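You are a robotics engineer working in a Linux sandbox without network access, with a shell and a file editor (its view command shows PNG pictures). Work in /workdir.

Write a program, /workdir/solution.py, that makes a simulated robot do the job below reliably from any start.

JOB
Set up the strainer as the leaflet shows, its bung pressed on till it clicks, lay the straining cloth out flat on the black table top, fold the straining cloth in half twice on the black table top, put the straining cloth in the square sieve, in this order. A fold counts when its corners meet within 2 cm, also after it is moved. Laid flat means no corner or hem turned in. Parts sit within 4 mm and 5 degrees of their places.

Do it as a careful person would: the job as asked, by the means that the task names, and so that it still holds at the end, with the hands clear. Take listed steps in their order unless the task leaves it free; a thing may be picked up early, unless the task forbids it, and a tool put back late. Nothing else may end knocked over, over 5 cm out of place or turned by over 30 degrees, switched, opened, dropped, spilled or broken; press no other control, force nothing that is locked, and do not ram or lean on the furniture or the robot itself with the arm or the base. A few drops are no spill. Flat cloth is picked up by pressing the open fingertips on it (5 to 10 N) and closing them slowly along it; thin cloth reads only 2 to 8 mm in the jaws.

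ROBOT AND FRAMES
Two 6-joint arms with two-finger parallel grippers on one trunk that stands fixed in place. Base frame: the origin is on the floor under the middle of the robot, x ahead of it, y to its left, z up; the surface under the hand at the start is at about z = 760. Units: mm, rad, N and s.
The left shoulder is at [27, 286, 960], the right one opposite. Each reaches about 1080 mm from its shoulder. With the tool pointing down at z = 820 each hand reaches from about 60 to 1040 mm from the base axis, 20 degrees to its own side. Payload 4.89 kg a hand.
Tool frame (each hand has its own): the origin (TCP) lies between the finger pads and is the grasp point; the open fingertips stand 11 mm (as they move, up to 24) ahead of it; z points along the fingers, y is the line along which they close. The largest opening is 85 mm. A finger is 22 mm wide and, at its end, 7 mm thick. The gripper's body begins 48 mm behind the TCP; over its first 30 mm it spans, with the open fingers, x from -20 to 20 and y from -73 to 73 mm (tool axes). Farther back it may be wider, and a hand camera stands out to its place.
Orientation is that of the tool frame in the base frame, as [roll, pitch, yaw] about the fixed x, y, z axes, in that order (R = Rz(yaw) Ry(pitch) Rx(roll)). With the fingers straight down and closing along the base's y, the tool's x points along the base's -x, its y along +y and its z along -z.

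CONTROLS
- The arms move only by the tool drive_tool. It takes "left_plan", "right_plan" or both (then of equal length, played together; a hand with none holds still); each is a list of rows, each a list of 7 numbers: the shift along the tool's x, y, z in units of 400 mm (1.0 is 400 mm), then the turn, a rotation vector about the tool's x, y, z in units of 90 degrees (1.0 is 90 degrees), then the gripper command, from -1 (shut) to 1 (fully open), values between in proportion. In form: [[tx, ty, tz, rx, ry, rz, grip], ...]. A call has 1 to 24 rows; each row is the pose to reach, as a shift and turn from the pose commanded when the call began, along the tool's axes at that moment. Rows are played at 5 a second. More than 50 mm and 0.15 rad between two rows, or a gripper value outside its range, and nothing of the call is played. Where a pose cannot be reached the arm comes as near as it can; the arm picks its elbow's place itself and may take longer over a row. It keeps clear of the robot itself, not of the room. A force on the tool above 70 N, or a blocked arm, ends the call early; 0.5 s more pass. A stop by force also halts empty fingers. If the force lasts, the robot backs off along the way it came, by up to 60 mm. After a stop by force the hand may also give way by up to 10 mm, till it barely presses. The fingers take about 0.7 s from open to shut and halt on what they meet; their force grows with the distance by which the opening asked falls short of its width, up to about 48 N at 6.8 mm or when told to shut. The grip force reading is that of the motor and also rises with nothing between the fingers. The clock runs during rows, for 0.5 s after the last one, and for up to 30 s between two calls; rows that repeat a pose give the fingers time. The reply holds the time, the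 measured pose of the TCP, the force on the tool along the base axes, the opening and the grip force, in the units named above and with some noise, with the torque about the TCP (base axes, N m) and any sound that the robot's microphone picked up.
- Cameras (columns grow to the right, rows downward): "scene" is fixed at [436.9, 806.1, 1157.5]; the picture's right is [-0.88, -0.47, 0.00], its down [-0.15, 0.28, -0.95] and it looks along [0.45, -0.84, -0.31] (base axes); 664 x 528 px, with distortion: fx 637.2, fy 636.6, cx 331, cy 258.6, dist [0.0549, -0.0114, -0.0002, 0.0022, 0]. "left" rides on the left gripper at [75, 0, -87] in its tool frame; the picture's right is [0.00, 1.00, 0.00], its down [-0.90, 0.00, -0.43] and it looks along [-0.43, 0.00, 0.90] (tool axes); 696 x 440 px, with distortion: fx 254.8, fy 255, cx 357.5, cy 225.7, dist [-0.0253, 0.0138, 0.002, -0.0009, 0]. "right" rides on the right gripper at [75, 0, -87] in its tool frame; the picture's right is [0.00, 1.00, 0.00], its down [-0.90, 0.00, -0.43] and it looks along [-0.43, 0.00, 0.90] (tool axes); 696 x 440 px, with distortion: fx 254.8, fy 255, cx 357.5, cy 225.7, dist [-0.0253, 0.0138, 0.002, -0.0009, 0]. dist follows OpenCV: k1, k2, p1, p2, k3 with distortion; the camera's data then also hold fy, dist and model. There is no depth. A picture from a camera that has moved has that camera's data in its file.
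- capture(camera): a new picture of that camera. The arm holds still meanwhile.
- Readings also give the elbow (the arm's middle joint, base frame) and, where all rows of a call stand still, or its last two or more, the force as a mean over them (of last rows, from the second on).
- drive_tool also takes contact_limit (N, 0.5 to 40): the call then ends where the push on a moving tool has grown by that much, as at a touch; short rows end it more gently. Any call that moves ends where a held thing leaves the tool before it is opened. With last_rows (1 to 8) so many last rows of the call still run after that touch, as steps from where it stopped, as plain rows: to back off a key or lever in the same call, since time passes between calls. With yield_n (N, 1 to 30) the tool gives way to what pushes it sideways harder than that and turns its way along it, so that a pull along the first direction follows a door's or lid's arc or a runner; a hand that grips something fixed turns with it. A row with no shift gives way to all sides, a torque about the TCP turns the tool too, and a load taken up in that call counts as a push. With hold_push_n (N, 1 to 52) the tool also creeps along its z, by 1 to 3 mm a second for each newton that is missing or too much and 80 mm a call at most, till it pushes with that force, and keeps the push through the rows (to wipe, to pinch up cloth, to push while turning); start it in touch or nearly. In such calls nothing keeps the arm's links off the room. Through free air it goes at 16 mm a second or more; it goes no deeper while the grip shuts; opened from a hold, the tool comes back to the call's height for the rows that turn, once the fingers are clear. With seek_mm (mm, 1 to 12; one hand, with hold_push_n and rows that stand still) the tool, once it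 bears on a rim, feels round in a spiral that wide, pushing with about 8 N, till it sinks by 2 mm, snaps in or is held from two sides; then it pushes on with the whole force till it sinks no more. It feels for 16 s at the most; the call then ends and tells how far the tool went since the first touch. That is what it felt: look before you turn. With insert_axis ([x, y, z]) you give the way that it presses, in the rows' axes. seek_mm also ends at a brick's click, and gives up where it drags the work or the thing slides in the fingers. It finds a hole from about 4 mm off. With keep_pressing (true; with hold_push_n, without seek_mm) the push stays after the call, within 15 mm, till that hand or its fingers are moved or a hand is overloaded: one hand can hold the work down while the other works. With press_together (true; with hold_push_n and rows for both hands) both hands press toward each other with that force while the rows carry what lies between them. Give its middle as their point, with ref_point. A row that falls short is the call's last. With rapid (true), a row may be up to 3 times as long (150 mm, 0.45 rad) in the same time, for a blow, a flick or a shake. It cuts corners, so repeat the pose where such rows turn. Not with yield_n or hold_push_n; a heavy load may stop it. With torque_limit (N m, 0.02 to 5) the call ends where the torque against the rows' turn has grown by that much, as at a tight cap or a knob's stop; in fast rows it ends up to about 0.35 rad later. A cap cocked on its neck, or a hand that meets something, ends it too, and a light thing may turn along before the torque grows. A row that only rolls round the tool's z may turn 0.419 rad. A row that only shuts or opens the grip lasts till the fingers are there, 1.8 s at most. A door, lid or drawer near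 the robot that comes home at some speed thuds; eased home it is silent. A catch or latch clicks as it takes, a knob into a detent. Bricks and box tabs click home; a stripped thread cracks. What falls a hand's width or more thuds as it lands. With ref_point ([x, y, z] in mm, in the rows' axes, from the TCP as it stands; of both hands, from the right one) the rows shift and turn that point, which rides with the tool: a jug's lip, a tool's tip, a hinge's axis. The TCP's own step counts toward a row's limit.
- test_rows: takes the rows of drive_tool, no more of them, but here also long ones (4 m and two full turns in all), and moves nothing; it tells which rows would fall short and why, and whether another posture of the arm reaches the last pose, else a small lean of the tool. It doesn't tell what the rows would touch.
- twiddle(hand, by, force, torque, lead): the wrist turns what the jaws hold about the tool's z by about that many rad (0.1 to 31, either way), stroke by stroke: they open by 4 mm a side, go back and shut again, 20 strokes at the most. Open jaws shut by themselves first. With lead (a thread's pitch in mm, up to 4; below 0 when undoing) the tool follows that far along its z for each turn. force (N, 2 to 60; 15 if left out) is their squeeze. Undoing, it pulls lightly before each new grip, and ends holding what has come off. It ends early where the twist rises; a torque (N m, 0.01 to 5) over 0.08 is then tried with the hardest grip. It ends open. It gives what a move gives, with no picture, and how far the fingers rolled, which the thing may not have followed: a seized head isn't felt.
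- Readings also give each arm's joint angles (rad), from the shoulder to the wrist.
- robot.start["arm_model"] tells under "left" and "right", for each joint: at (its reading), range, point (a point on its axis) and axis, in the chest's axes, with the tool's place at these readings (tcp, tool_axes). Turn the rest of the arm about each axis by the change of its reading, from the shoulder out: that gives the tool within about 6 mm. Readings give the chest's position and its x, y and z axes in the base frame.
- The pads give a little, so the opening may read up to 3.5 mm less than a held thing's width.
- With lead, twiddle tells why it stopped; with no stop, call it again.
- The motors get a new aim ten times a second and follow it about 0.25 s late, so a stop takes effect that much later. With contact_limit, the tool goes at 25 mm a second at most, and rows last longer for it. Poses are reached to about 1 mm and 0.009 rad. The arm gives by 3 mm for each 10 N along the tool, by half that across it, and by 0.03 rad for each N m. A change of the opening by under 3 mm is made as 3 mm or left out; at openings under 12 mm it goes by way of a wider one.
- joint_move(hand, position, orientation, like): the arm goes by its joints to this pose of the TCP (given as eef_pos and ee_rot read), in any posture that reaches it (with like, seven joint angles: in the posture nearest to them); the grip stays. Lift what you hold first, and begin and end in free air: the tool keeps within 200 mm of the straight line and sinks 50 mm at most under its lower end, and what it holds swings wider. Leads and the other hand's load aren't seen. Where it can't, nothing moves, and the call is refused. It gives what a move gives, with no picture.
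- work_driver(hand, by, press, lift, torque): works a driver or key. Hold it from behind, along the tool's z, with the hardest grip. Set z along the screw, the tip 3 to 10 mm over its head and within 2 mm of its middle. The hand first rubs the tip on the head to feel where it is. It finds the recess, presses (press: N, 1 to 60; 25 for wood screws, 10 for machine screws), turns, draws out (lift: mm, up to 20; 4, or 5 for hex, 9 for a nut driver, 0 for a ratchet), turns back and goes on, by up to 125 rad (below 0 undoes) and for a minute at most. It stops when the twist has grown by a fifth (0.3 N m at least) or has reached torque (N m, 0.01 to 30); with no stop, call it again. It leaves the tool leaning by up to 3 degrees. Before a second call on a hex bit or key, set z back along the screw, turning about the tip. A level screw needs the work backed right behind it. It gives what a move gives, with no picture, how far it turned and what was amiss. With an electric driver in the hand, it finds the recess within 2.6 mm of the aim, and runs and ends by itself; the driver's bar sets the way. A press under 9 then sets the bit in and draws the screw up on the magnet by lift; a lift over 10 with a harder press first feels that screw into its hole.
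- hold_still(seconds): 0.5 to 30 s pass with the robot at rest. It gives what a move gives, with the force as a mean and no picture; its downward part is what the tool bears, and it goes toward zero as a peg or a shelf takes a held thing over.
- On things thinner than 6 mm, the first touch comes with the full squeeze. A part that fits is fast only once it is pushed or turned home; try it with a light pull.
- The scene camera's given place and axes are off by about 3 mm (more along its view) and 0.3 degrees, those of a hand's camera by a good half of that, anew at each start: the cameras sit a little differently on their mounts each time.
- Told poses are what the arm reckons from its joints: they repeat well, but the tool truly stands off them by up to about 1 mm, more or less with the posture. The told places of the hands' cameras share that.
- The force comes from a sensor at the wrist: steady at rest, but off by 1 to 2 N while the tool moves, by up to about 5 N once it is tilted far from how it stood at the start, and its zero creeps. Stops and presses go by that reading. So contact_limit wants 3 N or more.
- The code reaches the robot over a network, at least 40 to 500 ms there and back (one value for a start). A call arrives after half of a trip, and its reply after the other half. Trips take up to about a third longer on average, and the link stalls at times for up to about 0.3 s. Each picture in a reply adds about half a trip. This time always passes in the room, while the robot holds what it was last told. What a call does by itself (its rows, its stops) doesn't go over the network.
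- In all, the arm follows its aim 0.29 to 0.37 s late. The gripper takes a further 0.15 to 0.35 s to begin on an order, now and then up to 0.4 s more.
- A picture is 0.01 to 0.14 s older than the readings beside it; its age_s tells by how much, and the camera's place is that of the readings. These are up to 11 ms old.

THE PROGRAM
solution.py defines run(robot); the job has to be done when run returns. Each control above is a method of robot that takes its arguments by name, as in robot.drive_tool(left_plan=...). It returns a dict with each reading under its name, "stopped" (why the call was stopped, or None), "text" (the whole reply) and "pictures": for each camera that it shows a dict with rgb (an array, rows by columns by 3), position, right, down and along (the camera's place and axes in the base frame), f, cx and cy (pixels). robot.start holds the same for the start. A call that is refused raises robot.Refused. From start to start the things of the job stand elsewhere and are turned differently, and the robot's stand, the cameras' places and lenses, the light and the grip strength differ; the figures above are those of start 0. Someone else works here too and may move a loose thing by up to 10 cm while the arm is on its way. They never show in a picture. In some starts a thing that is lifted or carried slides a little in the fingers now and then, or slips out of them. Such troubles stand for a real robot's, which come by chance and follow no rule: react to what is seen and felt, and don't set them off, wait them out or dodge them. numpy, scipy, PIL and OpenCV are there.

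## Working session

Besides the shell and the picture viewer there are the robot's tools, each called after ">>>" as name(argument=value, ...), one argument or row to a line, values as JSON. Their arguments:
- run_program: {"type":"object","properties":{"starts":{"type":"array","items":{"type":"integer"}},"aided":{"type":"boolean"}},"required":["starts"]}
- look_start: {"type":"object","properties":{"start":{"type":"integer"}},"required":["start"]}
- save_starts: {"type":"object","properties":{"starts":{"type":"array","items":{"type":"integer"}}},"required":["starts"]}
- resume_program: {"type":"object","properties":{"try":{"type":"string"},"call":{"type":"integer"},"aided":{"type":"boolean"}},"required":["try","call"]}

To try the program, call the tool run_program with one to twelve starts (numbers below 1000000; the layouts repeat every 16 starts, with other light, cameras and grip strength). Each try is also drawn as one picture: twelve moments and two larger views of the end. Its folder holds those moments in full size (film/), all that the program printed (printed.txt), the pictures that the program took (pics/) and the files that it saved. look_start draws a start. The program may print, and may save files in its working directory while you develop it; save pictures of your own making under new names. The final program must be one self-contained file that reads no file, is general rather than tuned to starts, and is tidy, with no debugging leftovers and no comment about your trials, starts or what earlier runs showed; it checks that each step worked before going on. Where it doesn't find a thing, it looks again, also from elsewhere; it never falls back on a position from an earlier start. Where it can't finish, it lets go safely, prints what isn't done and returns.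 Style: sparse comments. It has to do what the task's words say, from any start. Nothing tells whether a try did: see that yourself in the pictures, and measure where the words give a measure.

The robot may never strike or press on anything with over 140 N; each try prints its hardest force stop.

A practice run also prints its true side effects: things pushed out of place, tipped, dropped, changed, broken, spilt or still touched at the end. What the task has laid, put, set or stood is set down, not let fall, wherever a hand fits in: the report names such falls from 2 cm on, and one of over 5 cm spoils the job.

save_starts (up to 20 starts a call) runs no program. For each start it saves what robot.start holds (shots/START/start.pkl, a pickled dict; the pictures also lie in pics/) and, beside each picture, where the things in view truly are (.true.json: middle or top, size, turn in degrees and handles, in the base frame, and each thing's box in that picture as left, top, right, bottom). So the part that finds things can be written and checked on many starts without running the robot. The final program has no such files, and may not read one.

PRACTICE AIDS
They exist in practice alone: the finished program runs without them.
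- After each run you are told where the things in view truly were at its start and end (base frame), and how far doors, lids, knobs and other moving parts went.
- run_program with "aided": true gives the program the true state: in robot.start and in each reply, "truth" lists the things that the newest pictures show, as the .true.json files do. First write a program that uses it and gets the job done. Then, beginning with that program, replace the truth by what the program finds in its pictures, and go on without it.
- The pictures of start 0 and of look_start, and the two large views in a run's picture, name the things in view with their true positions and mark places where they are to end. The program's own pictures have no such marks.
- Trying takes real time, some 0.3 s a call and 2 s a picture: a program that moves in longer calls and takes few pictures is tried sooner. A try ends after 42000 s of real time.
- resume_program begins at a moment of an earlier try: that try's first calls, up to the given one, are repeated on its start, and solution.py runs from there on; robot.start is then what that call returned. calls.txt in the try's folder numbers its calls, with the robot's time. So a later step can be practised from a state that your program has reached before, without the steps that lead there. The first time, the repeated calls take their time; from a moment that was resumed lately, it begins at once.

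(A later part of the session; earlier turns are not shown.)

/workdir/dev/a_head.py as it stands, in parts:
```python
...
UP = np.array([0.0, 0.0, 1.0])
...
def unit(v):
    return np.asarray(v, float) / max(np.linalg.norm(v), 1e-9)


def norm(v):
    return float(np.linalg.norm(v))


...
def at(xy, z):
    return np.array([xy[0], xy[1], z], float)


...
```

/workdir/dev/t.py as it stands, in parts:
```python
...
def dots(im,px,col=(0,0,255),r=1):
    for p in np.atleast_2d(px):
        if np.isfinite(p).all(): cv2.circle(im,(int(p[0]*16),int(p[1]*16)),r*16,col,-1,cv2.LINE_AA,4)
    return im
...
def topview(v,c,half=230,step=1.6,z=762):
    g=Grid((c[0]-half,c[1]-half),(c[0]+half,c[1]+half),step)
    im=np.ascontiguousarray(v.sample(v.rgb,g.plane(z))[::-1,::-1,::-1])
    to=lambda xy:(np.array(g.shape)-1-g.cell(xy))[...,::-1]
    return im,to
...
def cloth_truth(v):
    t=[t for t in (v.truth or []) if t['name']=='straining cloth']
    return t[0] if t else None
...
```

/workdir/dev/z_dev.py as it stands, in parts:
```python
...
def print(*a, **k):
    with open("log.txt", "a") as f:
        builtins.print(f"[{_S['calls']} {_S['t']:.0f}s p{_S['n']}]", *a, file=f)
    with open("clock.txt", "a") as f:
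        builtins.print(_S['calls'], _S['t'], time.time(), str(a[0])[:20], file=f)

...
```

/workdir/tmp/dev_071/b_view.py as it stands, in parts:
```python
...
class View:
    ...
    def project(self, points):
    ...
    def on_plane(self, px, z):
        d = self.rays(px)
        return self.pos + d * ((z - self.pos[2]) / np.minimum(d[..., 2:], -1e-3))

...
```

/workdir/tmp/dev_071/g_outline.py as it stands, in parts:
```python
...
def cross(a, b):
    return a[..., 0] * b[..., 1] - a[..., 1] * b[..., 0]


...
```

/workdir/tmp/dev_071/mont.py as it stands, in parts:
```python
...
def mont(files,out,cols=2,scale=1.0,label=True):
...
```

>>> run_program(
  starts=[97,98,105,106,108,109],
  aided=true,
)

```text
start 97: the program ran to its end; ended at 1346 s after 676 calls; force stops 0; side effects: none; picture: runs/096_start97/film.png
truly, at the start (base frame, mm): straining pan middle [667.0, 469.0, 790.0], turned -141.0 degrees; support bar middle [472.0, -221.0, 781.0], turned -104.0 degrees; support bar middle [516.0, -232.0, 781.0], turned -104.0 degrees; support bar middle [561.0, -243.0, 781.0], turned -104.0 degrees; square sieve middle [766.0, -334.0, 786.0], turned -81.0 degrees; drain bung middle [481.0, 263.0, 772.0], turned 53.0 degrees; straining cloth middle [673.0, 99.0, 778.0], its own corners [[666.0, 79.0, 761.0], [748.0, 36.0, 774.0], [768.0, 136.0, 761.0], [573.0, 140.0, 761.0]], 28% lying open; black table top top [675.0, 150.0, 760.0], turned 0.0 degrees; square sieve top [766.0, -334.0, 772.0], turned -81.0 degrees; sieve board middle [635.0, -261.0, 768.0], turned -104.0 degrees; strainer leaflet middle [974.0, 144.0, 893.0], turned -88.0 degrees; aluminium guide bar middle [700.0, 680.0, 769.0], turned -2.0 degrees
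truly, at the end (base frame, mm): straining pan middle [667.0, 469.0, 790.0], turned -141.0 degrees; support bar middle [712.0, 415.0, 803.0], turned -141.0 degrees; support bar middle [666.0, 468.0, 803.0], turned -141.0 degrees; support bar middle [622.0, 523.0, 803.0], turned -140.0 degrees; square sieve middle [668.0, 469.0, 827.0], turned -51.0 degrees; straining cloth middle [491.0, 106.0, 761.0], its own corners [[330.0, -48.0, 762.0], [642.0, -53.0, 761.0], [650.0, 256.0, 766.0], [338.0, 263.0, 761.0]], 100% lying open; black table top top [675.0, 150.0, 760.0], turned 0.0 degrees; square sieve top [668.0, 469.0, 813.0], turned -141.0 degrees; sieve board middle [640.0, -269.0, 768.0], turned -103.0 degrees; strainer leaflet middle [974.0, 144.0, 893.0], turned -88.0 degrees

start 98: the program ran to its end; ended at 1625 s after 669 calls; force stops 0; side effects: none; picture: runs/096_start98/film.png
truly, at the start (base frame, mm): straining pan middle [644.0, 215.0, 790.0], turned -148.0 degrees; support bar middle [463.0, -385.0, 781.0], turned -103.0 degrees; support bar middle [507.0, -395.0, 781.0], turned -103.0 degrees; support bar middle [552.0, -406.0, 781.0], turned -103.0 degrees; square sieve middle [790.0, -474.0, 786.0], turned -160.0 degrees; drain bung middle [479.0, -12.0, 772.0], turned 13.0 degrees; straining cloth middle [682.0, -127.0, 779.0], its own corners [[639.0, -157.0, 761.0], [704.0, -183.0, 761.0], [796.0, -110.0, 761.0], [562.0, -32.0, 761.0]], 35% lying open; black table top top [675.0, -50.0, 760.0], turned 0.0 degrees; square sieve top [790.0, -474.0, 772.0], turned -160.0 degrees; aluminium guide bar middle [700.0, 480.0, 769.0], turned -2.0 degrees; sieve board middle [626.0, -423.0, 768.0], turned -103.0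 degrees; strainer leaflet middle [949.0, 23.0, 893.0], turned -88.0 degrees
truly, at the end (base frame, mm): straining pan middle [643.0, 215.0, 790.0], turned -148.0 degrees; support bar middle [680.0, 155.0, 803.0], turned -148.0 degrees; support bar middle [643.0, 214.0, 803.0], turned -148.0 degrees; support bar middle [607.0, 274.0, 803.0], turned -148.0 degrees; square sieve middle [643.0, 215.0, 827.0], turned -149.0 degrees; straining cloth middle [439.0, -113.0, 761.0], its own corners [[568.0, 65.0, 761.0], [257.0, 16.0, 761.0], [315.0, -293.0, 764.0], [618.0, -242.0, 761.0]], 99% lying open; black table top top [675.0, -50.0, 760.0], turned 0.0 degrees; square sieve top [643.0, 215.0, 813.0], turned -149.0 degrees; sieve board middle [626.0, -423.0, 768.0], turned -103.0 degrees; strainer leaflet middle [949.0, 23.0, 893.0], turned -88.0 degrees

start 105: the program ran to its end; ended at 1450 s after 689 calls; force stops 0; side effects: none; picture: runs/096_start105/film.png
truly, at the start (base frame, mm): straining pan middle [709.0, 381.0, 790.0], turned 85.0 degrees; support bar middle [436.0, -344.0, 781.0], turned -92.0 degrees; support bar middle [481.0, -345.0, 781.0], turned -92.0 degrees; support bar middle [527.0, -347.0, 781.0], turned -92.0 degrees; square sieve middle [721.0, -437.0, 786.0], turned -57.0 degrees; drain bung middle [530.0, 333.0, 772.0], turned -34.0 degrees; straining cloth middle [670.0, -17.0, 781.0], its own corners [[660.0, -47.0, 767.0], [764.0, -8.0, 774.0], [735.0, 29.0, 761.0], [525.0, -21.0, 761.0]], 28% lying open; black table top top [625.0, 50.0, 760.0], turned 0.0 degrees; square sieve top [721.0, -437.0, 772.0], turned -57.0 degrees; sieve board middle [603.0, -349.0, 768.0], turned -92.0 degrees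; aluminium guide bar middle [650.0, 580.0, 769.0], turned -2.0 degrees; strainer leaflet middle [916.0, -45.0, 893.0], turned -89.0 degrees
truly, at the end (base frame, mm): straining pan middle [710.0, 381.0, 790.0], turned 85.0 degrees; support bar middle [780.0, 376.0, 803.0], turned -94.0 degrees; support bar middle [709.0, 381.0, 803.0], turned -95.0 degrees; support bar middle [641.0, 387.0, 803.0], turned -95.0 degrees; square sieve middle [710.0, 380.0, 827.0], turned -95.0 degrees; straining cloth middle [582.0, 29.0, 764.0], its own corners [[620.0, -67.0, 761.0], [626.0, -66.0, 761.0], [622.0, -70.0, 767.0], [613.0, -65.0, 761.0]], 26% lying open; black table top top [625.0, 50.0, 760.0], turned 0.0 degrees; square sieve top [710.0, 380.0, 813.0], turned 85.0 degrees; sieve board middle [603.0, -349.0, 768.0], turned -92.0 degrees; strainer leaflet middle [916.0, -45.0, 893.0], turned -89.0 degrees

start 106: the program ran to its end; ended at 1317 s after 658 calls; force stops 0; side effects: none; picture: runs/096_start106/film.png
truly, at the start (base frame, mm): straining pan middle [518.0, 347.0, 790.0], turned 6.0 degrees; support bar middle [401.0, -375.0, 781.0], turned -80.0 degrees; support bar middle [446.0, -367.0, 781.0], turned -80.0 degrees; support bar middle [491.0, -358.0, 781.0], turned -80.0 degrees; square sieve middle [719.0, -381.0, 786.0], turned -30.0 degrees; drain bung middle [409.0, 85.0, 772.0], turned 19.0 degrees; straining cloth middle [664.0, 48.0, 779.0], its own corners [[634.0, 30.0, 761.0], [719.0, 2.0, 761.0], [773.0, 80.0, 761.0], [589.0, 144.0, 761.0]], 27% lying open; black table top top [625.0, 100.0, 760.0], turned 0.0 degrees; square sieve top [719.0, -381.0, 772.0], turned -30.0 degrees; strainer leaflet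 middle [868.0, 82.0, 893.0], turned -94.0 degrees; sieve board middle [566.0, -345.0, 768.0], turned -80.0 degrees; aluminium guide bar middle [650.0, 630.0, 769.0], turned -2.0 degrees
truly, at the end (base frame, mm): straining pan middle [518.0, 347.0, 790.0], turned 6.0 degrees; support bar middle [526.0, 278.0, 803.0], turned -174.0 degrees; support bar middle [517.0, 347.0, 803.0], turned -174.0 degrees; support bar middle [511.0, 417.0, 803.0], turned -174.0 degrees; square sieve middle [518.0, 347.0, 827.0], turned 6.0 degrees; straining cloth middle [504.0, 26.0, 762.0], its own corners [[579.0, -134.0, 761.0], [578.0, 174.0, 765.0], [575.0, 186.0, 761.0], [577.0, -127.0, 761.0]], 50% lying open; black table top top [625.0, 100.0, 760.0], turned 0.0 degrees; square sieve top [518.0, 347.0, 813.0], turned 6.0 degrees; sieve board middle [566.0, -345.0, 768.0], turned -80.0 degrees

start 108: the program ran to its end; ended at 1536 s after 752 calls; force stops 0; side effects: none; picture: runs/096_start108/film.png
truly, at the start (base frame, mm): straining pan middle [727.0, 451.0, 790.0], turned 103.0 degrees; support bar middle [528.0, -228.0, 781.0], turned -103.0 degrees; support bar middle [572.0, -239.0, 781.0], turned -103.0 degrees; support bar middle [617.0, -250.0, 781.0], turned -103.0 degrees; square sieve middle [807.0, -313.0, 786.0], turned 33.0 degrees; drain bung middle [527.0, 192.0, 772.0], turned -175.0 degrees; straining cloth middle [718.0, 46.0, 780.0], its own corners [[692.0, 30.0, 761.0], [756.0, -39.0, 761.0], [773.0, 38.0, 816.0], [611.0, 144.0, 761.0]], 23% lying open; black table top top [725.0, 100.0, 760.0], turned 0.0 degrees; square sieve top [807.0, -313.0, 772.0], turned 33.0 degrees; sieve board middle [691.0,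 -268.0, 768.0], turned -103.0 degrees
truly, at the end (base frame, mm): straining pan middle [727.0, 451.0, 790.0], turned 103.0 degrees; support bar middle [659.0, 436.0, 803.0], turned -78.0 degrees; support bar middle [728.0, 452.0, 803.0], turned -78.0 degrees; support bar middle [795.0, 466.0, 803.0], turned -77.0 degrees; square sieve middle [727.0, 451.0, 827.0], turned 12.0 degrees; straining cloth middle [390.0, 99.0, 768.0], its own corners [[486.0, 86.0, 762.0], [491.0, 86.0, 761.0], [442.0, 140.0, 761.0], [430.0, 90.0, 762.0]], 24% lying open; black table top top [725.0, 100.0, 760.0], turned 0.0 degrees; square sieve top [727.0, 451.0, 813.0], turned 102.0 degrees; sieve board middle [691.0, -268.0, 768.0], turned -103.0 degrees

start 109: the program ran to its end; ended at 1316 s after 669 calls; force stops 1, the hardest at 70 N; side effects: none; picture: runs/096_start109/film.png
truly, at the start (base frame, mm): straining pan middle [719.0, 371.0, 790.0], turned -17.0 degrees; support bar middle [494.0, -309.0, 781.0], turned -85.0 degrees; support bar middle [540.0, -305.0, 781.0], turned -85.0 degrees; support bar middle [585.0, -301.0, 781.0], turned -85.0 degrees; square sieve middle [774.0, -347.0, 786.0], turned -131.0 degrees; drain bung middle [423.0, 261.0, 772.0], turned -119.0 degrees; straining cloth middle [659.0, 8.0, 782.0], its own corners [[626.0, -18.0, 761.0], [708.0, -55.0, 761.0], [724.0, 2.0, 818.0], [543.0, 118.0, 761.0]], 26% lying open; black table top top [675.0, 100.0, 760.0], turned 0.0 degrees; square sieve top [774.0, -347.0, 772.0], turned -131.0 degrees; sieve board middle [661.0, -294.0, 768.0], turned -85.0 degrees; aluminium guide bar middle [700.0, 630.0, 769.0], turned -2.0 degrees
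truly, at the end (base frame, mm): straining pan middle [719.0, 371.0, 790.0], turned -17.0 degrees; support bar middle [698.0, 305.0, 803.0], turned 163.0 degrees; support bar middle [720.0, 371.0, 803.0], turned -17.0 degrees; support bar middle [739.0, 438.0, 803.0], turned -17.0 degrees; square sieve middle [718.0, 371.0, 827.0], turned 163.0 degrees; straining cloth middle [489.0, 49.0, 762.0], its own corners [[322.0, -92.0, 761.0], [629.0, -120.0, 768.0], [658.0, 183.0, 761.0], [354.0, 219.0, 762.0]], 96% lying open; black table top top [675.0, 100.0, 760.0], turned 0.0 degrees; square sieve top [718.0, 371.0, 813.0], turned -17.0 degrees; sieve board middle [661.0, -294.0, 768.0], turned -85.0 degrees; strainer leaflet middle [979.0, 80.0, 893.0], turned -90.0 degrees
```

```bash
cd /workdir; python3 - <<'E'
s=open('dev/lg2').read()
s=s.replace("('gentle','corners'","('TIPS','box','sieve [','gentle','corners'")
s=s.replace("elif x.startswith('pinched'): out+=' w'+'/'.join(f'{v:.1f}' for v in nums(x))","elif x.startswith(('pinched','deeper')): out+=' w'+'/'.join(f'{v:.1f}' for v in nums(x)[:2])\n        elif x.startswith('box'): out+=' B'+'/'.join(f'{v:.0f}' for v in nums(x))\n        elif x.startswith('TIPS ease'): out+=' e'+x[9]")
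open('dev/lg2','w').write(s)
E
dev/lg2 096 97 98 105 | cut -c1-215
```

```text
== 97

190 p57 666,79 748,36^ 768,136 573,140 o0.28 a0.28 |bulge st0 l577,143 r741,125 w1.7/1.7 sp200 away@622,109 e7
215 p63 340,260 371,79 646,-9 631,233 o0.73 a0.74 |pair st0 r386,30 l626,11 w0.0/2.0 !the fingers didn't get hold of the cloth
231 p65 336,264 362,78 643,-16 637,245 o0.77 a0.78 |pair st0 r378,34 l622,11 w0.0/2.0 !the fingers didn't get hold of the cloth
247 p67 322,261 343,77 619,-31 626,262 o0.8 a0.81 |pair st0 r608,11 l611,229 w2.4/2.0 sp189 away@622,109 e0
271 p73 321,245 359,66 640,-39 606,243 o0.83 a0.85 |pair st1 r368,17 l617,-23 w2.0/2.0 sp225 away@622,109 e0
296 p79 422,-110 586,-33^ 635,267 337,185 o0.83 a0.85 S231/302/312/316 b8 s9 |pair st2 l359,169 r426,-81 w2.0/2.0 sp221 tow@377,109 e0
319 p85 357,-50 657,-34 659,277 350,262 o0.97 a0.99 S305/303/311/315 b5 s9 |smooth
334 p87 357,-49 670,-40 659,276 344,264 o1.0 a1.01 S316/318/317/316 b5 s4 |fold 1 r512,-21 l503,252 w2.0/2.4 sp276 tow@524,109x1.0/2.0/0.7
352 p90 665,-52 664,-53 666,264 667,263 o0.53 a0.52 S158/321/161/319 b4 s3 B5/166 |fold 2 l531,108 r645,107 w3.7/4.1 sp110 tow@444,61
383 p99 565,-39 553,-39 541,-52 563,-41 o0.26 GAP27 a0.26 B18/8 |hem st0 l451,112 r576,96 w2.4/2.0 sp122 away@622,109 e0
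407 p105 474,97 461,117 490,52 498,38 o0.28 a0.29 |pair st1 r645,76 l537,219 w0.0/1.7 !the fingers didn't get hold of the cloth
423 p107 465,101 457,121 488,51 487,38 o0.29 a0.29 |pair st1 r514,55 l613,161 w1.7/2.0 sp133 away@622,109 e0
457 p119 397,213 452,208 612,-4 469,162 o0.36 a0.36 |pair st0 l421,206 r604,26 w1.7/1.7 sp390 tow@377,109 e7
481 p125 376,280 440,126 379,-103 423,116 o0.36 a0.35 |bulge st1 l384,283 r378,70 w2.0/2.0 sp234 tow@377,109 e0
504 p131 369,223 432,64 482,-127 424,44 o0.33 a0.33 |bulge st2 l381,213 r468,32 w2.4/2.7 sp225 away@622,109 e0
527 p137 634,261 593,30 418,-110 551,5 o0.33 a0.33 |bulge st3 r598,-34 l630,213 w3.7/2.4 sp266 away@622,109 e7
551 p143 618,273 591,44 435,-97 565,20 o0.32 a0.32 |bulge st4 r455,-72 w2.0
569 p145 699,241 554,109 356,7 592,87 o0.36 a0.35 |bulge st5 l688,213 r536,51 w2.0/2.0 sp284 away@622,109 e0
593 p151 612,270 575,39 457,-128 571,18 o0.35 a0.34 |bulge st6 l592,-51 r481,-114 w2.0/0.0 !the fingers didn't get hold of the cloth
610 p153 623,261 578,32 459,-134 575,17 o0.35 a0.35 |bulge st6 r479,-117 l607,-51 w2.0/1.7 sp153 away@622,109 e7
635 p159 350,293 348,56 638,16 593,196 o0.7 a0.73 |pair st0 r369,66 l610,36 w1.7/2.4 sp222 away@622,109 e0
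660 p165 328,-47 637,-46 644,257 344,253 o0.96 a0.99 S312/310/300/308 b6 s7 |smooth !Stopped: no success with the cloth. Not done: spread the cloth, fold it twice and put it i
== 98

206 p60 639,-157 704,-183 796,-110 562,-32 o0.35 a0.36 |hem st0 r576,-40 l694,-20 w1.5/2.1 sp121 tow@366,-75x1.0/4.0/0.0 e7
230 p66 504,-212 577,-45 496,45 364,-149 o0.41 a0.41 |pair st0 r509,-184 l479,17 w1.1/2.1 sp393 away@576,-35x1.0/19.0/0.0 e0
254 p72 666,-221 397,-91 483,181 395,-100 o0.46 a0.46 |pair st1 l419,-111 r635,-208 w1.5/1.5 sp234 tow@284,-86 e0
278 p78 286,-236 577,-223 593,85 295,47 o0.91 a0.93 cut S285/303/315/293 b12 s13 |pair st0 r316,-215 l552,-206 w2.5/2.1 sp207 away@672,-115x1.0/1.0/0.0 e0
303 p84 667,-270 711,24 403,89 368,-226 o0.94 a0.96 cut S294/298/317/317 b5 s7 |smooth
318 p86 672,-277 713,29 404,86 361,-225 o0.97 a1.00 cut S317/311/318/316 b5 s8 |fold 1 r518,-230 l556,37 w1.5/2.1 sp274 tow@369,-3x1.0/17.0/0.7
336 p89 553,-105^ 451,189 445,198 553,-97 o0.51 a0.51 S151/325/158/320 b12 s12 B4/169 |fold 2 r378,-0 l480,38 w3.6/2.5 sp102 tow@378,-8
363 p97 496,84 489,66 534,59 500,71 o0.27 GAP47 a0.27 B32/5 |pair st0 l370,46 r489,-60 w0.0/2.5 !the fingers didn't get hold of the cloth
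382 p99 502,76 497,62 538,46 505,66 o0.26 GAP48 a0.26 |pair st0 r510,27 l378,56 w0.0/2.1 !the fingers didn't get hold of the cloth
399 p101 501,69 503,54 541,32 505,61^ o0.26 GAP55 a0.26 |pair st0 r510,11 l378,42 w1.5/2.5 sp138 away@565,-86 e7
424 p107 612,-128 458,10 613,-165 608,-123 o0.27 a0.27 |pair st1 r605,-140 l469,8 w2.1/1.5 sp229 away@553,-101x1.0/8.0/0.0 e7
450 p113 567,-209 548,56 528,-227 557,-204 o0.24 a0.24 |hem st2 r459,-176 l496,-57 w1.5/2.9 sp120 tow@284,-86 e7
473 p119 393,-160 317,43 376,-100 419,-142^ o0.26 a0.26 |pair st3 #1 l317,26 r393,-72 w1.5/1.5 sp139 away@565,-86 e0
496 p125 552,-234 478,-23 298,9 257,-147 o0.62 a0.64 cut |hem st0 r536,-210 l297,-138 w2.1/2.1 sp255 tow@366,-75x1.0/4.0/0.0 e7
520 p131 333,-213 578,-174 643,53 378,76 o0.82 a0.84 cut |pair st0 r361,-206 l592,-188 w2.1/2.1 sp249 away@672,-115x0.85/1.0/0.0 e0
545 p137 648,-277 671,-16 469,116 360,-173 o0.91 a0.93 cut S310/276/284/310 b5 s16 |smooth
560 p139 645,-282 685,-9 475,112 354,-172 o0.92 a0.95 cut S315/290/288/312 b5 s17 |smooth
575 p141 657,-270 699,-5 489,110 367,-165 o0.89 a0.91 cut S313/286/289/306 b8 s17 |pair st0 r395,-161 l639,-247 w2.1/1.5 sp250 away@558,-75x1.0/15.0/0.0 e0
600 p147 550,82 245,28 308,-271 599,-221 o0.95 a0.96 cut S305/309/294/311 b5 s15 |smooth
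615 p149 551,84 243,30 304,-274 604,-222 o0.98 a0.98 cut S313/314/295/315 b6 s14 |pair st0 r588,-197 l538,57 w2.1/1.5 sp237 away@570,-90x1.0/12.0/0.0 e0
638 p155 568,57 259,12 318,-293 610,-245 o0.96 a0.98 cut S301/313/312/314 b6 s10 |smooth
653 p157 567,61 256,14 315,-295 615,-244 o0.98 a1.00 cut S309/316/314/317 b6 s11 |smooth !Stopped: no success with the cloth. Not done: spread the cloth, fold it twice and put it i
== 105

215 p61 660,-47 764,-8^ 735,29 525,-21 o0.28 a0.28 |pair st0 r554,-18 l722,-45 w2.0/3.2 sp310 away@577,31 e7
242 p67 425,58 517,229 494,115^ 576,-116 o0.37 a0.39 |pair st0 l522,204 r456,56 w0.0/1.7 !the fingers didn't get hold of the cloth
259 p69 419,62 513,228 491,115^ 558,-110 o0.36 a0.37 |pair st0 l520,198 r454,61 w1.2/2.0 sp336 tow@377,31 e7
283 p75 350,-144^ 511,104 400,74^ 434,15 o0.36 a0.36 |bulge st1 r452,-74 l497,104 w1.7/2.3 sp219 away@577,31 e7
307 p81 502,-179^ 306,49 472,116^ 516,22 o0.68 a0.70 |pair st0 l332,40 r498,-155 w0.9/1.7 !the fingers didn't get hold of the cloth
323 p83 487,-192 295,50 466,117 516,22 o0.69 a0.72 |pair st0 r560,142 l329,56 w2.3/1.7 sp252 away@577,31 e7
349 p89 302,81 592,185 557,-10 433,-35 o0.68 a0.70 |pair st1 l570,169 r331,78 w2.0/2.0 sp221 tow@377,31 e7
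374 p95 343,-113 355,190 634,193 645,-112^ o0.93 a0.96 S311/313/284/305 b5 s12 |smooth
389 p97 338,-121 346,189 643,197 645,-113^ o0.96 a0.99 S318/319/302/312 b4 s10 |smooth
404 p99 340,-123 342,188 648,197 647,-113^ o0.98 a1.01 S319/320/312/312 b4 s6 |fold 1 r500,-99 l496,173 w2.0/2.0 sp276 tow@437,61
422 p102 578,-101 577,214 578,217 570,-91^ o0.49 a0.52 S162/322/158/319 b5 s4 B167/7 |fold 2 r447,58 l560,59 w3.2/2.9 sp112 tow@444,61
450 p110 570,153 569,145 561,150 562,144^ o0.25 GAP22 a0.25 S148/159/161/151 b4 s12 B9/2 |transfer l426,58 w2.0 w2.3 w2.0 !the fingers didn't get hold of all layers
475 p112 618,158 616,150 609,155 610,150^ o0.24 GAP22 a0.23 B3/4 |hem st0 r612,24 l599,151 w2.3/1.2 sp129 away@577,31 e7
499 p118 456,7^ 319,-111 295,109 596,92^ o0.6 a0.61 |pair st0 r579,85 l321,98 w1.7/1.7 sp236 away@577,31 e7
525 p124 295,-137 289,168 586,195 589,-103 o0.96 a0.98 S306/293/307/309 b5 s12 |smooth
540 p126 286,-128 260,174 563,202 589,-99 o0.96 a0.98 S312/302/313/311 b6 s8 |smooth
555 p128 287,-138 277,168 583,184 595,-127 o0.97 a1.00 S316/313/314/312 b6 s5 |fold 1 r445,-110 l431,159 w1.7/2.0 sp274 tow@437,61
573 p131 578,-97 574,217 579,216 575,-95 o0.5 a0.52 S162/317/161/317 b4 s4 B6/164 |fold 2 l446,61 r562,62 w2.3/2.9 sp112 tow@444,61
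604 p140 566,-28 571,-26 568,-32 558,-28 o0.26 GAP13 a0.26 S164/161/159/155 b6 s6 B7/8 |transfer l418,69 w2.0 w1.7 w0.0 !the fingers didn't get hold of all layers
629 p142 590,-39 595,-37 591,-41 583,-38 o0.25 GAP12 a0.25 S162/160/160/154 b6 s8 B6/6 |transfer l448,60 w0.0 !the fingers didn't get hold of all layers
646 p144 598,-40 603,-37 599,-41 590,-39 o0.25 GAP13 a0.25 S163/160/159/154 b7 s12 B6/5 |transfer l458,77 w1.7 w0.0 !the fingers didn't get hold of all layers
667 p146 604,-50 609,-48 604,-51 597,-49 o0.26 GAP12 a0.25 S163/160/160/152 b8 s7 B5/7 |transfer l474,70 w2.3 w0.3 !the fingers didn't get hold of all layers !Stopped: no success with the cloth. Not done: spread the
```

```bash
cd /workdir; dev/lg2 096 106 108 109 | cut -c1-215
```

```text
== 106

185 p54 634,30 719,2 773,80 589,144 o0.27 a0.27 cut |hem st0 #1 l613,126 r640,-7 w0.0/2.7 !the fingers didn't get hold of the cloth
202 p56 629,29 725,13 775,112 593,148 o0.28 a0.28 cut |pair st0 l622,129 r681,-2 w2.0/2.4 sp165 tow@362,25 e0
225 p62 494,-67 395,-79^ 432,22 351,130 o0.26 a0.25 |hem st1 r465,-59 l405,84 w1.5/1.5 sp308 away@577,25 e7
250 p68 593,-148 348,21 604,86^ 435,91 o0.51 a0.52 |pair st0 l560,181 r373,35 w2.0/2.0 sp247 tow@362,25 e0
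276 p76 577,-34 348,-126 434,115^ 470,231 o0.59 a0.59 cut |pair st0 r367,-103 l548,-31 w1.5/1.5 sp223 away@577,25 e0
300 p82 599,183 585,-121 288,-127 288,184 o0.96 a0.99 S307/304/313/312 b8 s8 |smooth
315 p84 600,187 594,-127 283,-129 284,187 o1.0 a1.01 S314/316/317/317 b4 s5 |fold 1 r441,-107 l441,166 w1.5/2.0 sp275 tow@437,22
333 p87 579,182 576,-131 577,-137 576,179 o0.5 a0.52 S158/320/161/318 b4 s4 B6/164 |fold 2 l444,21 r557,22 w2.4/2.7 sp113 tow@444,61
364 p96 554,-44 559,-32 569,-32 574,-27 o0.28 GAP26 a0.27 S161/171/159/152 b10 s10 B14/14 |hem st0 l447,114 r575,101 w1.5/2.0 sp128 away@577,25 e7
393 p104 428,-24 421,171 369,130 464,-53 o0.39 a0.39 cut |pair st0 l396,122 r558,-29 w0.0/2.7 !the fingers didn't get hold of the cloth
409 p106 431,-40 413,170 379,117 452,-56 o0.37 a0.38 |pair st0 r547,-18 l461,183 w1.5/1.5 sp255 away@577,25 e0
432 p112 528,-179 451,112 419,122 466,-176 o0.5 a0.51 S145/313/172/309 b8 s11 |pair st0 r589,-134 l575,128 w2.0/1.2 sp244 away@577,25 !the cloth isn't in the fingers
459 p115 391,-124 488,34 505,34 470,-85 o0.32 a0.32 |pair st0 r329,-129 l519,10 w2.4/2.4 sp221 away@577,25 e7
485 p121 500,-115 483,178^ 439,159^ 506,-66 o0.4 a0.41 |hem st1 r512,-87 l497,32 w1.5/4.4 sp129 tow@362,25 e0
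507 p127 360,-63 387,165 365,108 443,79 o0.32 a0.32 |pair st2 r445,-36 l478,138 w1.5/2.0 sp188 away@577,25 e0
530 p133 473,-119^ 453,168^ 415,196 424,-107 o0.5 a0.51 |pair st3 l412,170 r422,-76 w1.5/2.0 sp218 tow@362,25 e0
552 p139 658,-116 618,180 355,182 356,-129 o0.92 a0.93 S309/311/277/308 b7 s11 |smooth
567 p141 664,-118 631,189 325,175 353,-136 o0.98 a0.99 S315/317/315/313 b9 s8 |smooth
582 p143 663,-118 633,191 324,175 354,-136 o0.97 a0.99 S313/317/314/315 b6 s6 |fold 1 r507,-107 l481,164 w1.5/2.0 sp278 tow@437,25
600 p146 578,-136 578,175 576,186 578,-130 o0.5 a0.52 S157/327/158/317 b6 s4 B4/171 |pair st0 r564,-113 l564,160 w1.5/1.5 sp244 away@577,25 e7
624 p152 566,-145 595,157 288,169 300,-140 o0.93 a0.95 S286/301/312/312 b7 s8 |smooth
639 p154 608,-146 597,160 288,165 297,-142 o0.97 a0.98 S315/312/312/310 b7 s9 |fold 1 r452,-123 l444,144 w1.5/2.0 sp272 tow@437,25 !Stopped: no success with the cloth. Not done: spread the cloth, fold it twice and p
== 108

283 p83 692,30 756,-39 773,38^ 611,144 o0.23 a0.24 |hem st0 l639,131 r705,24 w2.2/0.0 !the fingers didn't get hold of the cloth
300 p85 686,32 770,-45 771,55^ 623,157 o0.25 a0.25 |hem st0 l677,158 r773,25 w2.2/2.5 sp200 away@673,100 e7
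325 p91 499,4 592,-73 658,45 591,217 o0.37 a0.39 |pair st0 l649,196 r524,12 w2.2/1.4 sp244 tow@377,100 e0
348 p97 355,-56 562,18 460,290 419,218 o0.47 a0.47 |pair st0 r381,-44 l534,25 w1.4/1.4 sp232 away@673,100 e7
374 p103 708,-65 692,238 391,230 413,-80 o0.93 a0.94 S293/298/307/310 b4 s16 |smooth
389 p105 725,-66 699,244 389,230 408,-84 o0.98 a1.00 S318/316/312/313 b5 s6 |fold 1 r566,-57 l545,213 w1.4/2.2 sp275 tow@476,100x1.0/1.0/0.7
407 p108 619,-56 617,257 617,262 618,-55 o0.51 a0.52 S161/323/160/319 b4 s3 B6/166 |fold 2 l484,100 r598,100 w4.0/2.5 sp115 tow@444,61
438 p117 553,-37 569,-23 591,-13 587,-6 o0.28 GAP46 a0.28 B20/19 |pair st0 l567,120 r433,11 w3.2/2.9 sp150 tow@377,100 e0
461 p123 376,18 475,105 495,115 420,92 o0.22 a0.21 |hem st1 r466,111 l366,188 w0.0/1.1 !the fingers didn't get hold of the cloth
478 p125 381,9 482,104 500,116 425,91 o0.24 a0.23 cut |hem st1 r471,111 l370,187 w0.0/1.4 !the fingers didn't get hold of the cloth
495 p127 379,7 485,100 499,113 426,89 o0.24 a0.23 |pair st1 r388,28 l459,111 w2.2/2.5 sp104 away@673,100 e7
519 p133 546,-17 691,163 646,179 447,71 o0.38 a0.38 |hem st0 r476,59 l589,120 w1.4/0.7 !the fingers didn't get hold of the cloth
536 p135 549,-17 685,183 628,193 445,72 o0.38 a0.38 |pair st0 r473,49 l670,32 w1.4/2.5 sp257 away@673,100 e0
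561 p141 638,110 548,276 457,63 677,-48 o0.54 a0.56 |pair st0 l559,276 r479,78 w2.2/2.2 sp188 tow@377,100 e0
583 p147 647,252 364,207 357,-39 628,-54 o0.82 a0.85 |pair st0 r621,236 l385,223 w1.1/1.4 sp239 away@673,100 e0
607 p153 688,-50 679,251 437,307 380,-1 o0.91 a0.94 S310/296/276/313 b4 s12 |smooth
622 p155 690,-42 699,260 440,305 381,0 o0.91 a0.94 S312/307/280/312 b4 s12 |smooth
637 p157 692,-48 709,262 436,308 382,0 o0.94 a0.97 S315/314/295/314 b3 s6 |smooth
652 p159 694,-51 709,261 435,308 384,0 o0.95 a0.97 S314/316/294/314 b3 s8 |pair st0 r411,8 l671,-33 w1.4/1.1 sp253 away@673,100 e7
678 p165 684,272 372,252 385,-57 694,-41 o0.98 a1.00 S313/315/312/313 b4 s5 |fold 1 r540,-29 l528,241 w2.2/2.2 sp277 tow@476,100x1.0/1.0/0.7
696 p168 619,262 618,259 615,-57 614,-54 o0.5 a0.52 S153/323/160/318 b6 s5 B5/168 |fold 2 l486,101 r597,102 w4.0/2.9 sp105 tow@444,61
727 p177 570,-32 569,-27 602,3 571,-19 o0.28 GAP48 a0.28 B19/27 |pair st0 l562,125 r434,8 w2.5/2.2 sp166 tow@377,100 e7 !Stopped: no success with the cloth. Not done: spread the cloth, fold it twice and put it i
== 109

182 p54 626,-18 708,-55 724,2^ 543,118 o0.26 a0.27 |hem st0 l568,104 r621,-18 w1.8/2.1 sp147 tow@371,40 e7
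205 p60 344,-63 526,-101 527,48 381,137 o0.37 a0.37 |pair st0 r495,46 l402,117 !stopped in row 13 (left hand): the force on the tool passed its limit at 70 N (the reading
222 p62 344,-63 526,-101 537,53 373,148 o0.42 a0.42 |pair st0 r502,49 l397,127 w2.1/2.1 sp221 away@625,37 e0
247 p68 334,193 345,-111 641,-119 642,191 o0.98 a1.00 S307/317/310/313 b9 s8 |smooth
262 p70 331,193 343,-113 648,-121 645,191 o0.98 a1.01 S314/317/316/316 b8 s8 |smooth
277 p72 332,192 343,-111 649,-123 645,190 o0.98 a1.01 S317/317/317/315 b10 s9 |sweep r364,-88 l561,109
286 p74 332,192 335,-119 649,-123 645,190 o0.98 a1.01 S317/317/316/316 b4 s3 |fold 1 r490,-101 l488,172 w2.1/2.1 sp275 tow@437,61
304 p77 579,221 580,-96 580,-95 579,217 o0.52 a0.52 S163/320/160/317 b3 s3 B6/164 |fold 2 l445,62 r560,63 w3.5/3.5 sp112 tow@444,61
335 p86 570,-31 562,-31 557,-34 567,-30^ o0.26 GAP16 a0.26 S157/162/159/152 b5 s4 B9/4 |transfer l415,67 w2.4 w3.5 !in sieve [122. 159. 160. 159.] 0.9428751761279446 0.0 (array([3.92, 5.59, 4.36, 2.34]), 10 B4/2 l72
379 p93 520,223 498,205^ 502,154 514,224^ o0.2 a0.19 |hem st0 l388,277 r442,160 w2.8/1.8 sp136 tow@371,40 e7
403 p99 483,-20^ 516,-35^ 462,-90 468,-20^ o0.25 a0.24 |pair st0 r438,-44 l467,107 w2.8/2.4 sp245 away@625,37 e0
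426 p105 485,155 406,-30 629,-133 554,107 o0.53 a0.54 |pair st0 l489,184 r422,-9 w2.1/1.8 sp172 tow@371,40 e7
449 p111 366,203 345,-89 651,-62 544,84 o0.76 a0.78 |pair st0 r368,-74 l624,-47 w2.1/1.8 sp236 away@625,37 e0
474 p117 339,-132 645,-127 647,178 336,182 o0.98 a0.99 S311/310/310/312 b4 s7 |fold 1 r491,-105 l490,162 w2.1/2.1 sp270 tow@437,61
492 p120 576,-98 579,-96 580,216 576,217 o0.51 a0.51 S160/315/157/316 b4 s5 B164/6 |fold 2 r444,61 l556,62 w2.4/3.5 sp110 tow@444,61
520 p128 576,149 568,151 561,153 596,115 o0.28 GAP52 a0.28 B24/18 |pair st0 #1 l447,8 r579,1 w2.8/2.1 sp126 tow@371,40 e0
543 p134 526,-8 527,0 545,28 491,-38 o0.27 a0.27 |hem st1 l485,123 r359,98 w3.1/0.0 !the fingers didn't get hold of the cloth
560 p136 511,-22 516,-3 537,18 471,-46 o0.28 a0.28 |pair st1 l386,116 r486,-5 w6.6/2.4 sp145 tow@371,40 e0
583 p142 366,82 411,-49 505,81 322,87 o0.26 a0.26 |bulge st2 l379,161 r375,12 w2.4/2.1 sp202 tow@371,40 e7
607 p148 428,-25 396,-117 467,113 419,99 o0.35 a0.34 |pair st0 l381,136 r384,-94 w3.1/2.1 sp224 tow@371,40 e0
630 p154 370,68 388,-107 547,143 413,146 o0.36 a0.36 |pair st1 r405,-83 l521,126 w1.8/2.1 sp219 away@625,37 e0
653 p160 325,-89 625,-116 653,182 359,216 o0.93 a0.95 S308/309/300/310 b7 s9 |smooth !Stopped: no success with the cloth. Not done: spread the cloth, fold it twice and put it i
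```

```bash
cd /workdir; for s in 97 98 105 106 108 109; do python3 -c "
L=open('runs/096_start$s/clock.txt').read().splitlines();print($s,(float(L[-1].split()[2])-float(L[0].split()[2]))/60)"; done; cat > tmp/f4.py <<'E'
import os
ims=[]
for d in sorted(glob.glob('/workdir/runs/'+os.environ.get('G','096')+'_*')):
    r=Run(d)
    for n,m in enumerate(r.meta,1):
        if m.get('tag')!='arch': continue
        Ks=lambda n:np.array(cloth_truth(r[n])['own_corners'])
        K0=Ks(n-1);pairs=[(0,1),(2,3)] if norm(K0[0]-K0[1])<60 else [(1,2),(3,0)]
        order=[i for p in sorted(pairs,key=lambda p:K0[p[0],1]) for i in p]
        mid=K0.mean(0);ey=unit(at(K0[order[2:]].mean(0)-K0[order[:2]].mean(0),0));ex=np.cross(ey,UP)
        loc=lambda K:np.c_[(K-mid)@ex,(K-mid)@ey][order].round().astype(int)
        e=next(k for k in range(n+2,len(r)) if r.meta[k-1].get('tag')=='see')
        K=Ks(e);h=Ks(n+2)
        print(d[-3:],n,'flat',loc(K0).tolist(),'arch',(loc(Ks(n))-loc(K0)).tolist(),'clamp',(loc(Ks(n+1))-loc(Ks(n))).tolist())
        print('      hang',(h-h.mean(0))[order].round().astype(int).tolist(),'end',(K-K.mean(0))[order].round().astype(int).tolist(),int(max(norm(a-b) for a in K for b in K)))
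        for k in (n,n+1,n+2):
            v=r[k];t=cloth_truth(v);c=v.project(np.array(t['centre']));sz=200
            im=cv2.resize(cv2.getRectSubPix(bgr(v),(sz,sz),(float(c[0]),float(c[1]))),(250,250),interpolation=cv2.INTER_CUBIC);cv2.putText(im,f"{d[-3:]} p{k} {v.meta.get('tag')}",(3,14),0,.5,(0,255,255),1);ims.append(im)
        v=r[e];t=cloth_truth(v);im,to=topview(v,t['centre'],125,1.0)
        for q in K: dots(im,to(v.on_plane(v.project(q),762)),(0,0,255),2)
        ims.append(cv2.resize(im,(250,250)))
mont(ims,'/workdir/tmp/a.png',8,1)
E
dev/py < tmp/f4.py
```

```text
97 96.21676397323608
98 99.15633406241734
105 84.02929815848668
106 91.84133097728093
108 101.94056875705719
109 98.60155423084895
105 103 flat [[-4, -151], [4, -161], [0, 154], [0, 157]] arch [[2, 29], [1, 30], [9, -29], [10, -29]] clamp [[2, 6], [4, 8], [2, -2], [1, -3]]
      hang [[19, -18, 6], [3, 8, -3], [-7, 6, -3], [-15, 2, -1]] end [[-4, -4, 14], [4, 5, -2], [4, -3, -4], [-4, 2, -7]] 21
105 132 flat [[-2, -155], [2, -157], [-2, 157], [2, 156]] arch [[10, 31], [10, 31], [4, -29], [4, -29]] clamp [[4, 8], [4, 8], [0, -1], [0, -1]]
      hang [[-13, 0, 4], [1, -1, -3], [2, 6, -3], [9, -5, 1]] end [[-8, 0, -1], [0, 0, -1], [5, 2, -1], [2, -4, 4]] 13
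106 88 flat [[-1, -154], [1, -160], [-1, 156], [1, 159]] arch [[11, 29], [12, 30], [9, -28], [10, -29]] clamp [[3, 5], [3, 6], [6, -8], [14, -25]]
      hang [[-9, 6, 2], [1, 1, -7], [6, 4, -8], [3, -12, 12]] end [[-5, 2, 0], [5, 2, 0], [10, 7, 0], [-10, -10, 0]] 26
108 109 flat [[0, -157], [0, -158], [0, 155], [0, 160]] arch [[3, 28], [4, 31], [-4, -30], [-4, -26]] clamp [[0, 3], [1, 3], [1, -3], [-1, 1]]
      hang [[-14, 7, -7], [-12, -13, 14], [14, -2, 7], [14, 7, -15]] end [[12, 14, -1], [-22, -17, 2], [-6, -3, 0], [16, 7, -1]] 46
108 169 flat [[1, -160], [-1, -157], [0, 160], [0, 157]] arch [[5, 31], [5, 31], [11, -30], [8, -28]] clamp [[0, 0], [0, 0], [4, -8], [5, -8]]
      hang [[-11, 20, -25], [-13, 0, 4], [14, -12, 9], [11, -8, 12]] end [[24, 22, -3], [-7, 0, -3], [-8, -13, 3], [-9, -8, 2]] 47
109 78 flat [[0, -158], [0, -157], [0, 155], [0, 159]] arch [[12, 32], [13, 35], [8, -29], [8, -29]] clamp [[0, 4], [0, 2], [7, -18], [8, -17]]
      hang [[-6, 2, 2], [-20, -2, 4], [16, -2, 0], [10, 2, -4]] end [[-2, 0, 0], [-7, -2, -7], [3, 2, 5], [6, 0, 2]] 16
109 121 flat [[-1, -158], [1, -156], [2, 156], [-2, 157]] arch [[8, 29], [8, 30], [9, -30], [10, -30]] clamp [[8, 10], [6, 10], [0, -2], [-3, 4]]
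      hang [[14, 4, -2], [17, 10, 8], [-18, 4, 8], [-14, -18, -14]] end [[1, 7, 0], [-7, 9, 5], [-14, 11, -3], [21, -27, -1]] 51
t97 91 flat [[0, -158], [0, -159], [-1, 158], [1, 158]] arch [[10, 32], [9, 32], [10, -30], [8, -29]] clamp [[3, 3], [2, 5], [15, -27], [10, -11]]
      hang [[-11, 4, -6], [-15, 10, -3], [9, -12, 13], [16, -2, -3]] end [[10, 4, -2], [-2, 4, -2], [-14, -9, 0], [8, 2, 4]] 27
t98 90 flat [[1, -153], [-1, -160], [1, 151], [-1, 162]] arch [[2, 26], [7, 30], [8, -30], [8, -30]] clamp [[5, 4], [7, 7], [-1, -1], [-1, 0]]
      hang [[14, -2, 7], [18, 13, 11], [-14, -3, 12], [-18, -7, -31]] end [[-5, 1, 4], [-9, 14, 6], [-16, -4, -5], [29, -11, -4]] 46
```

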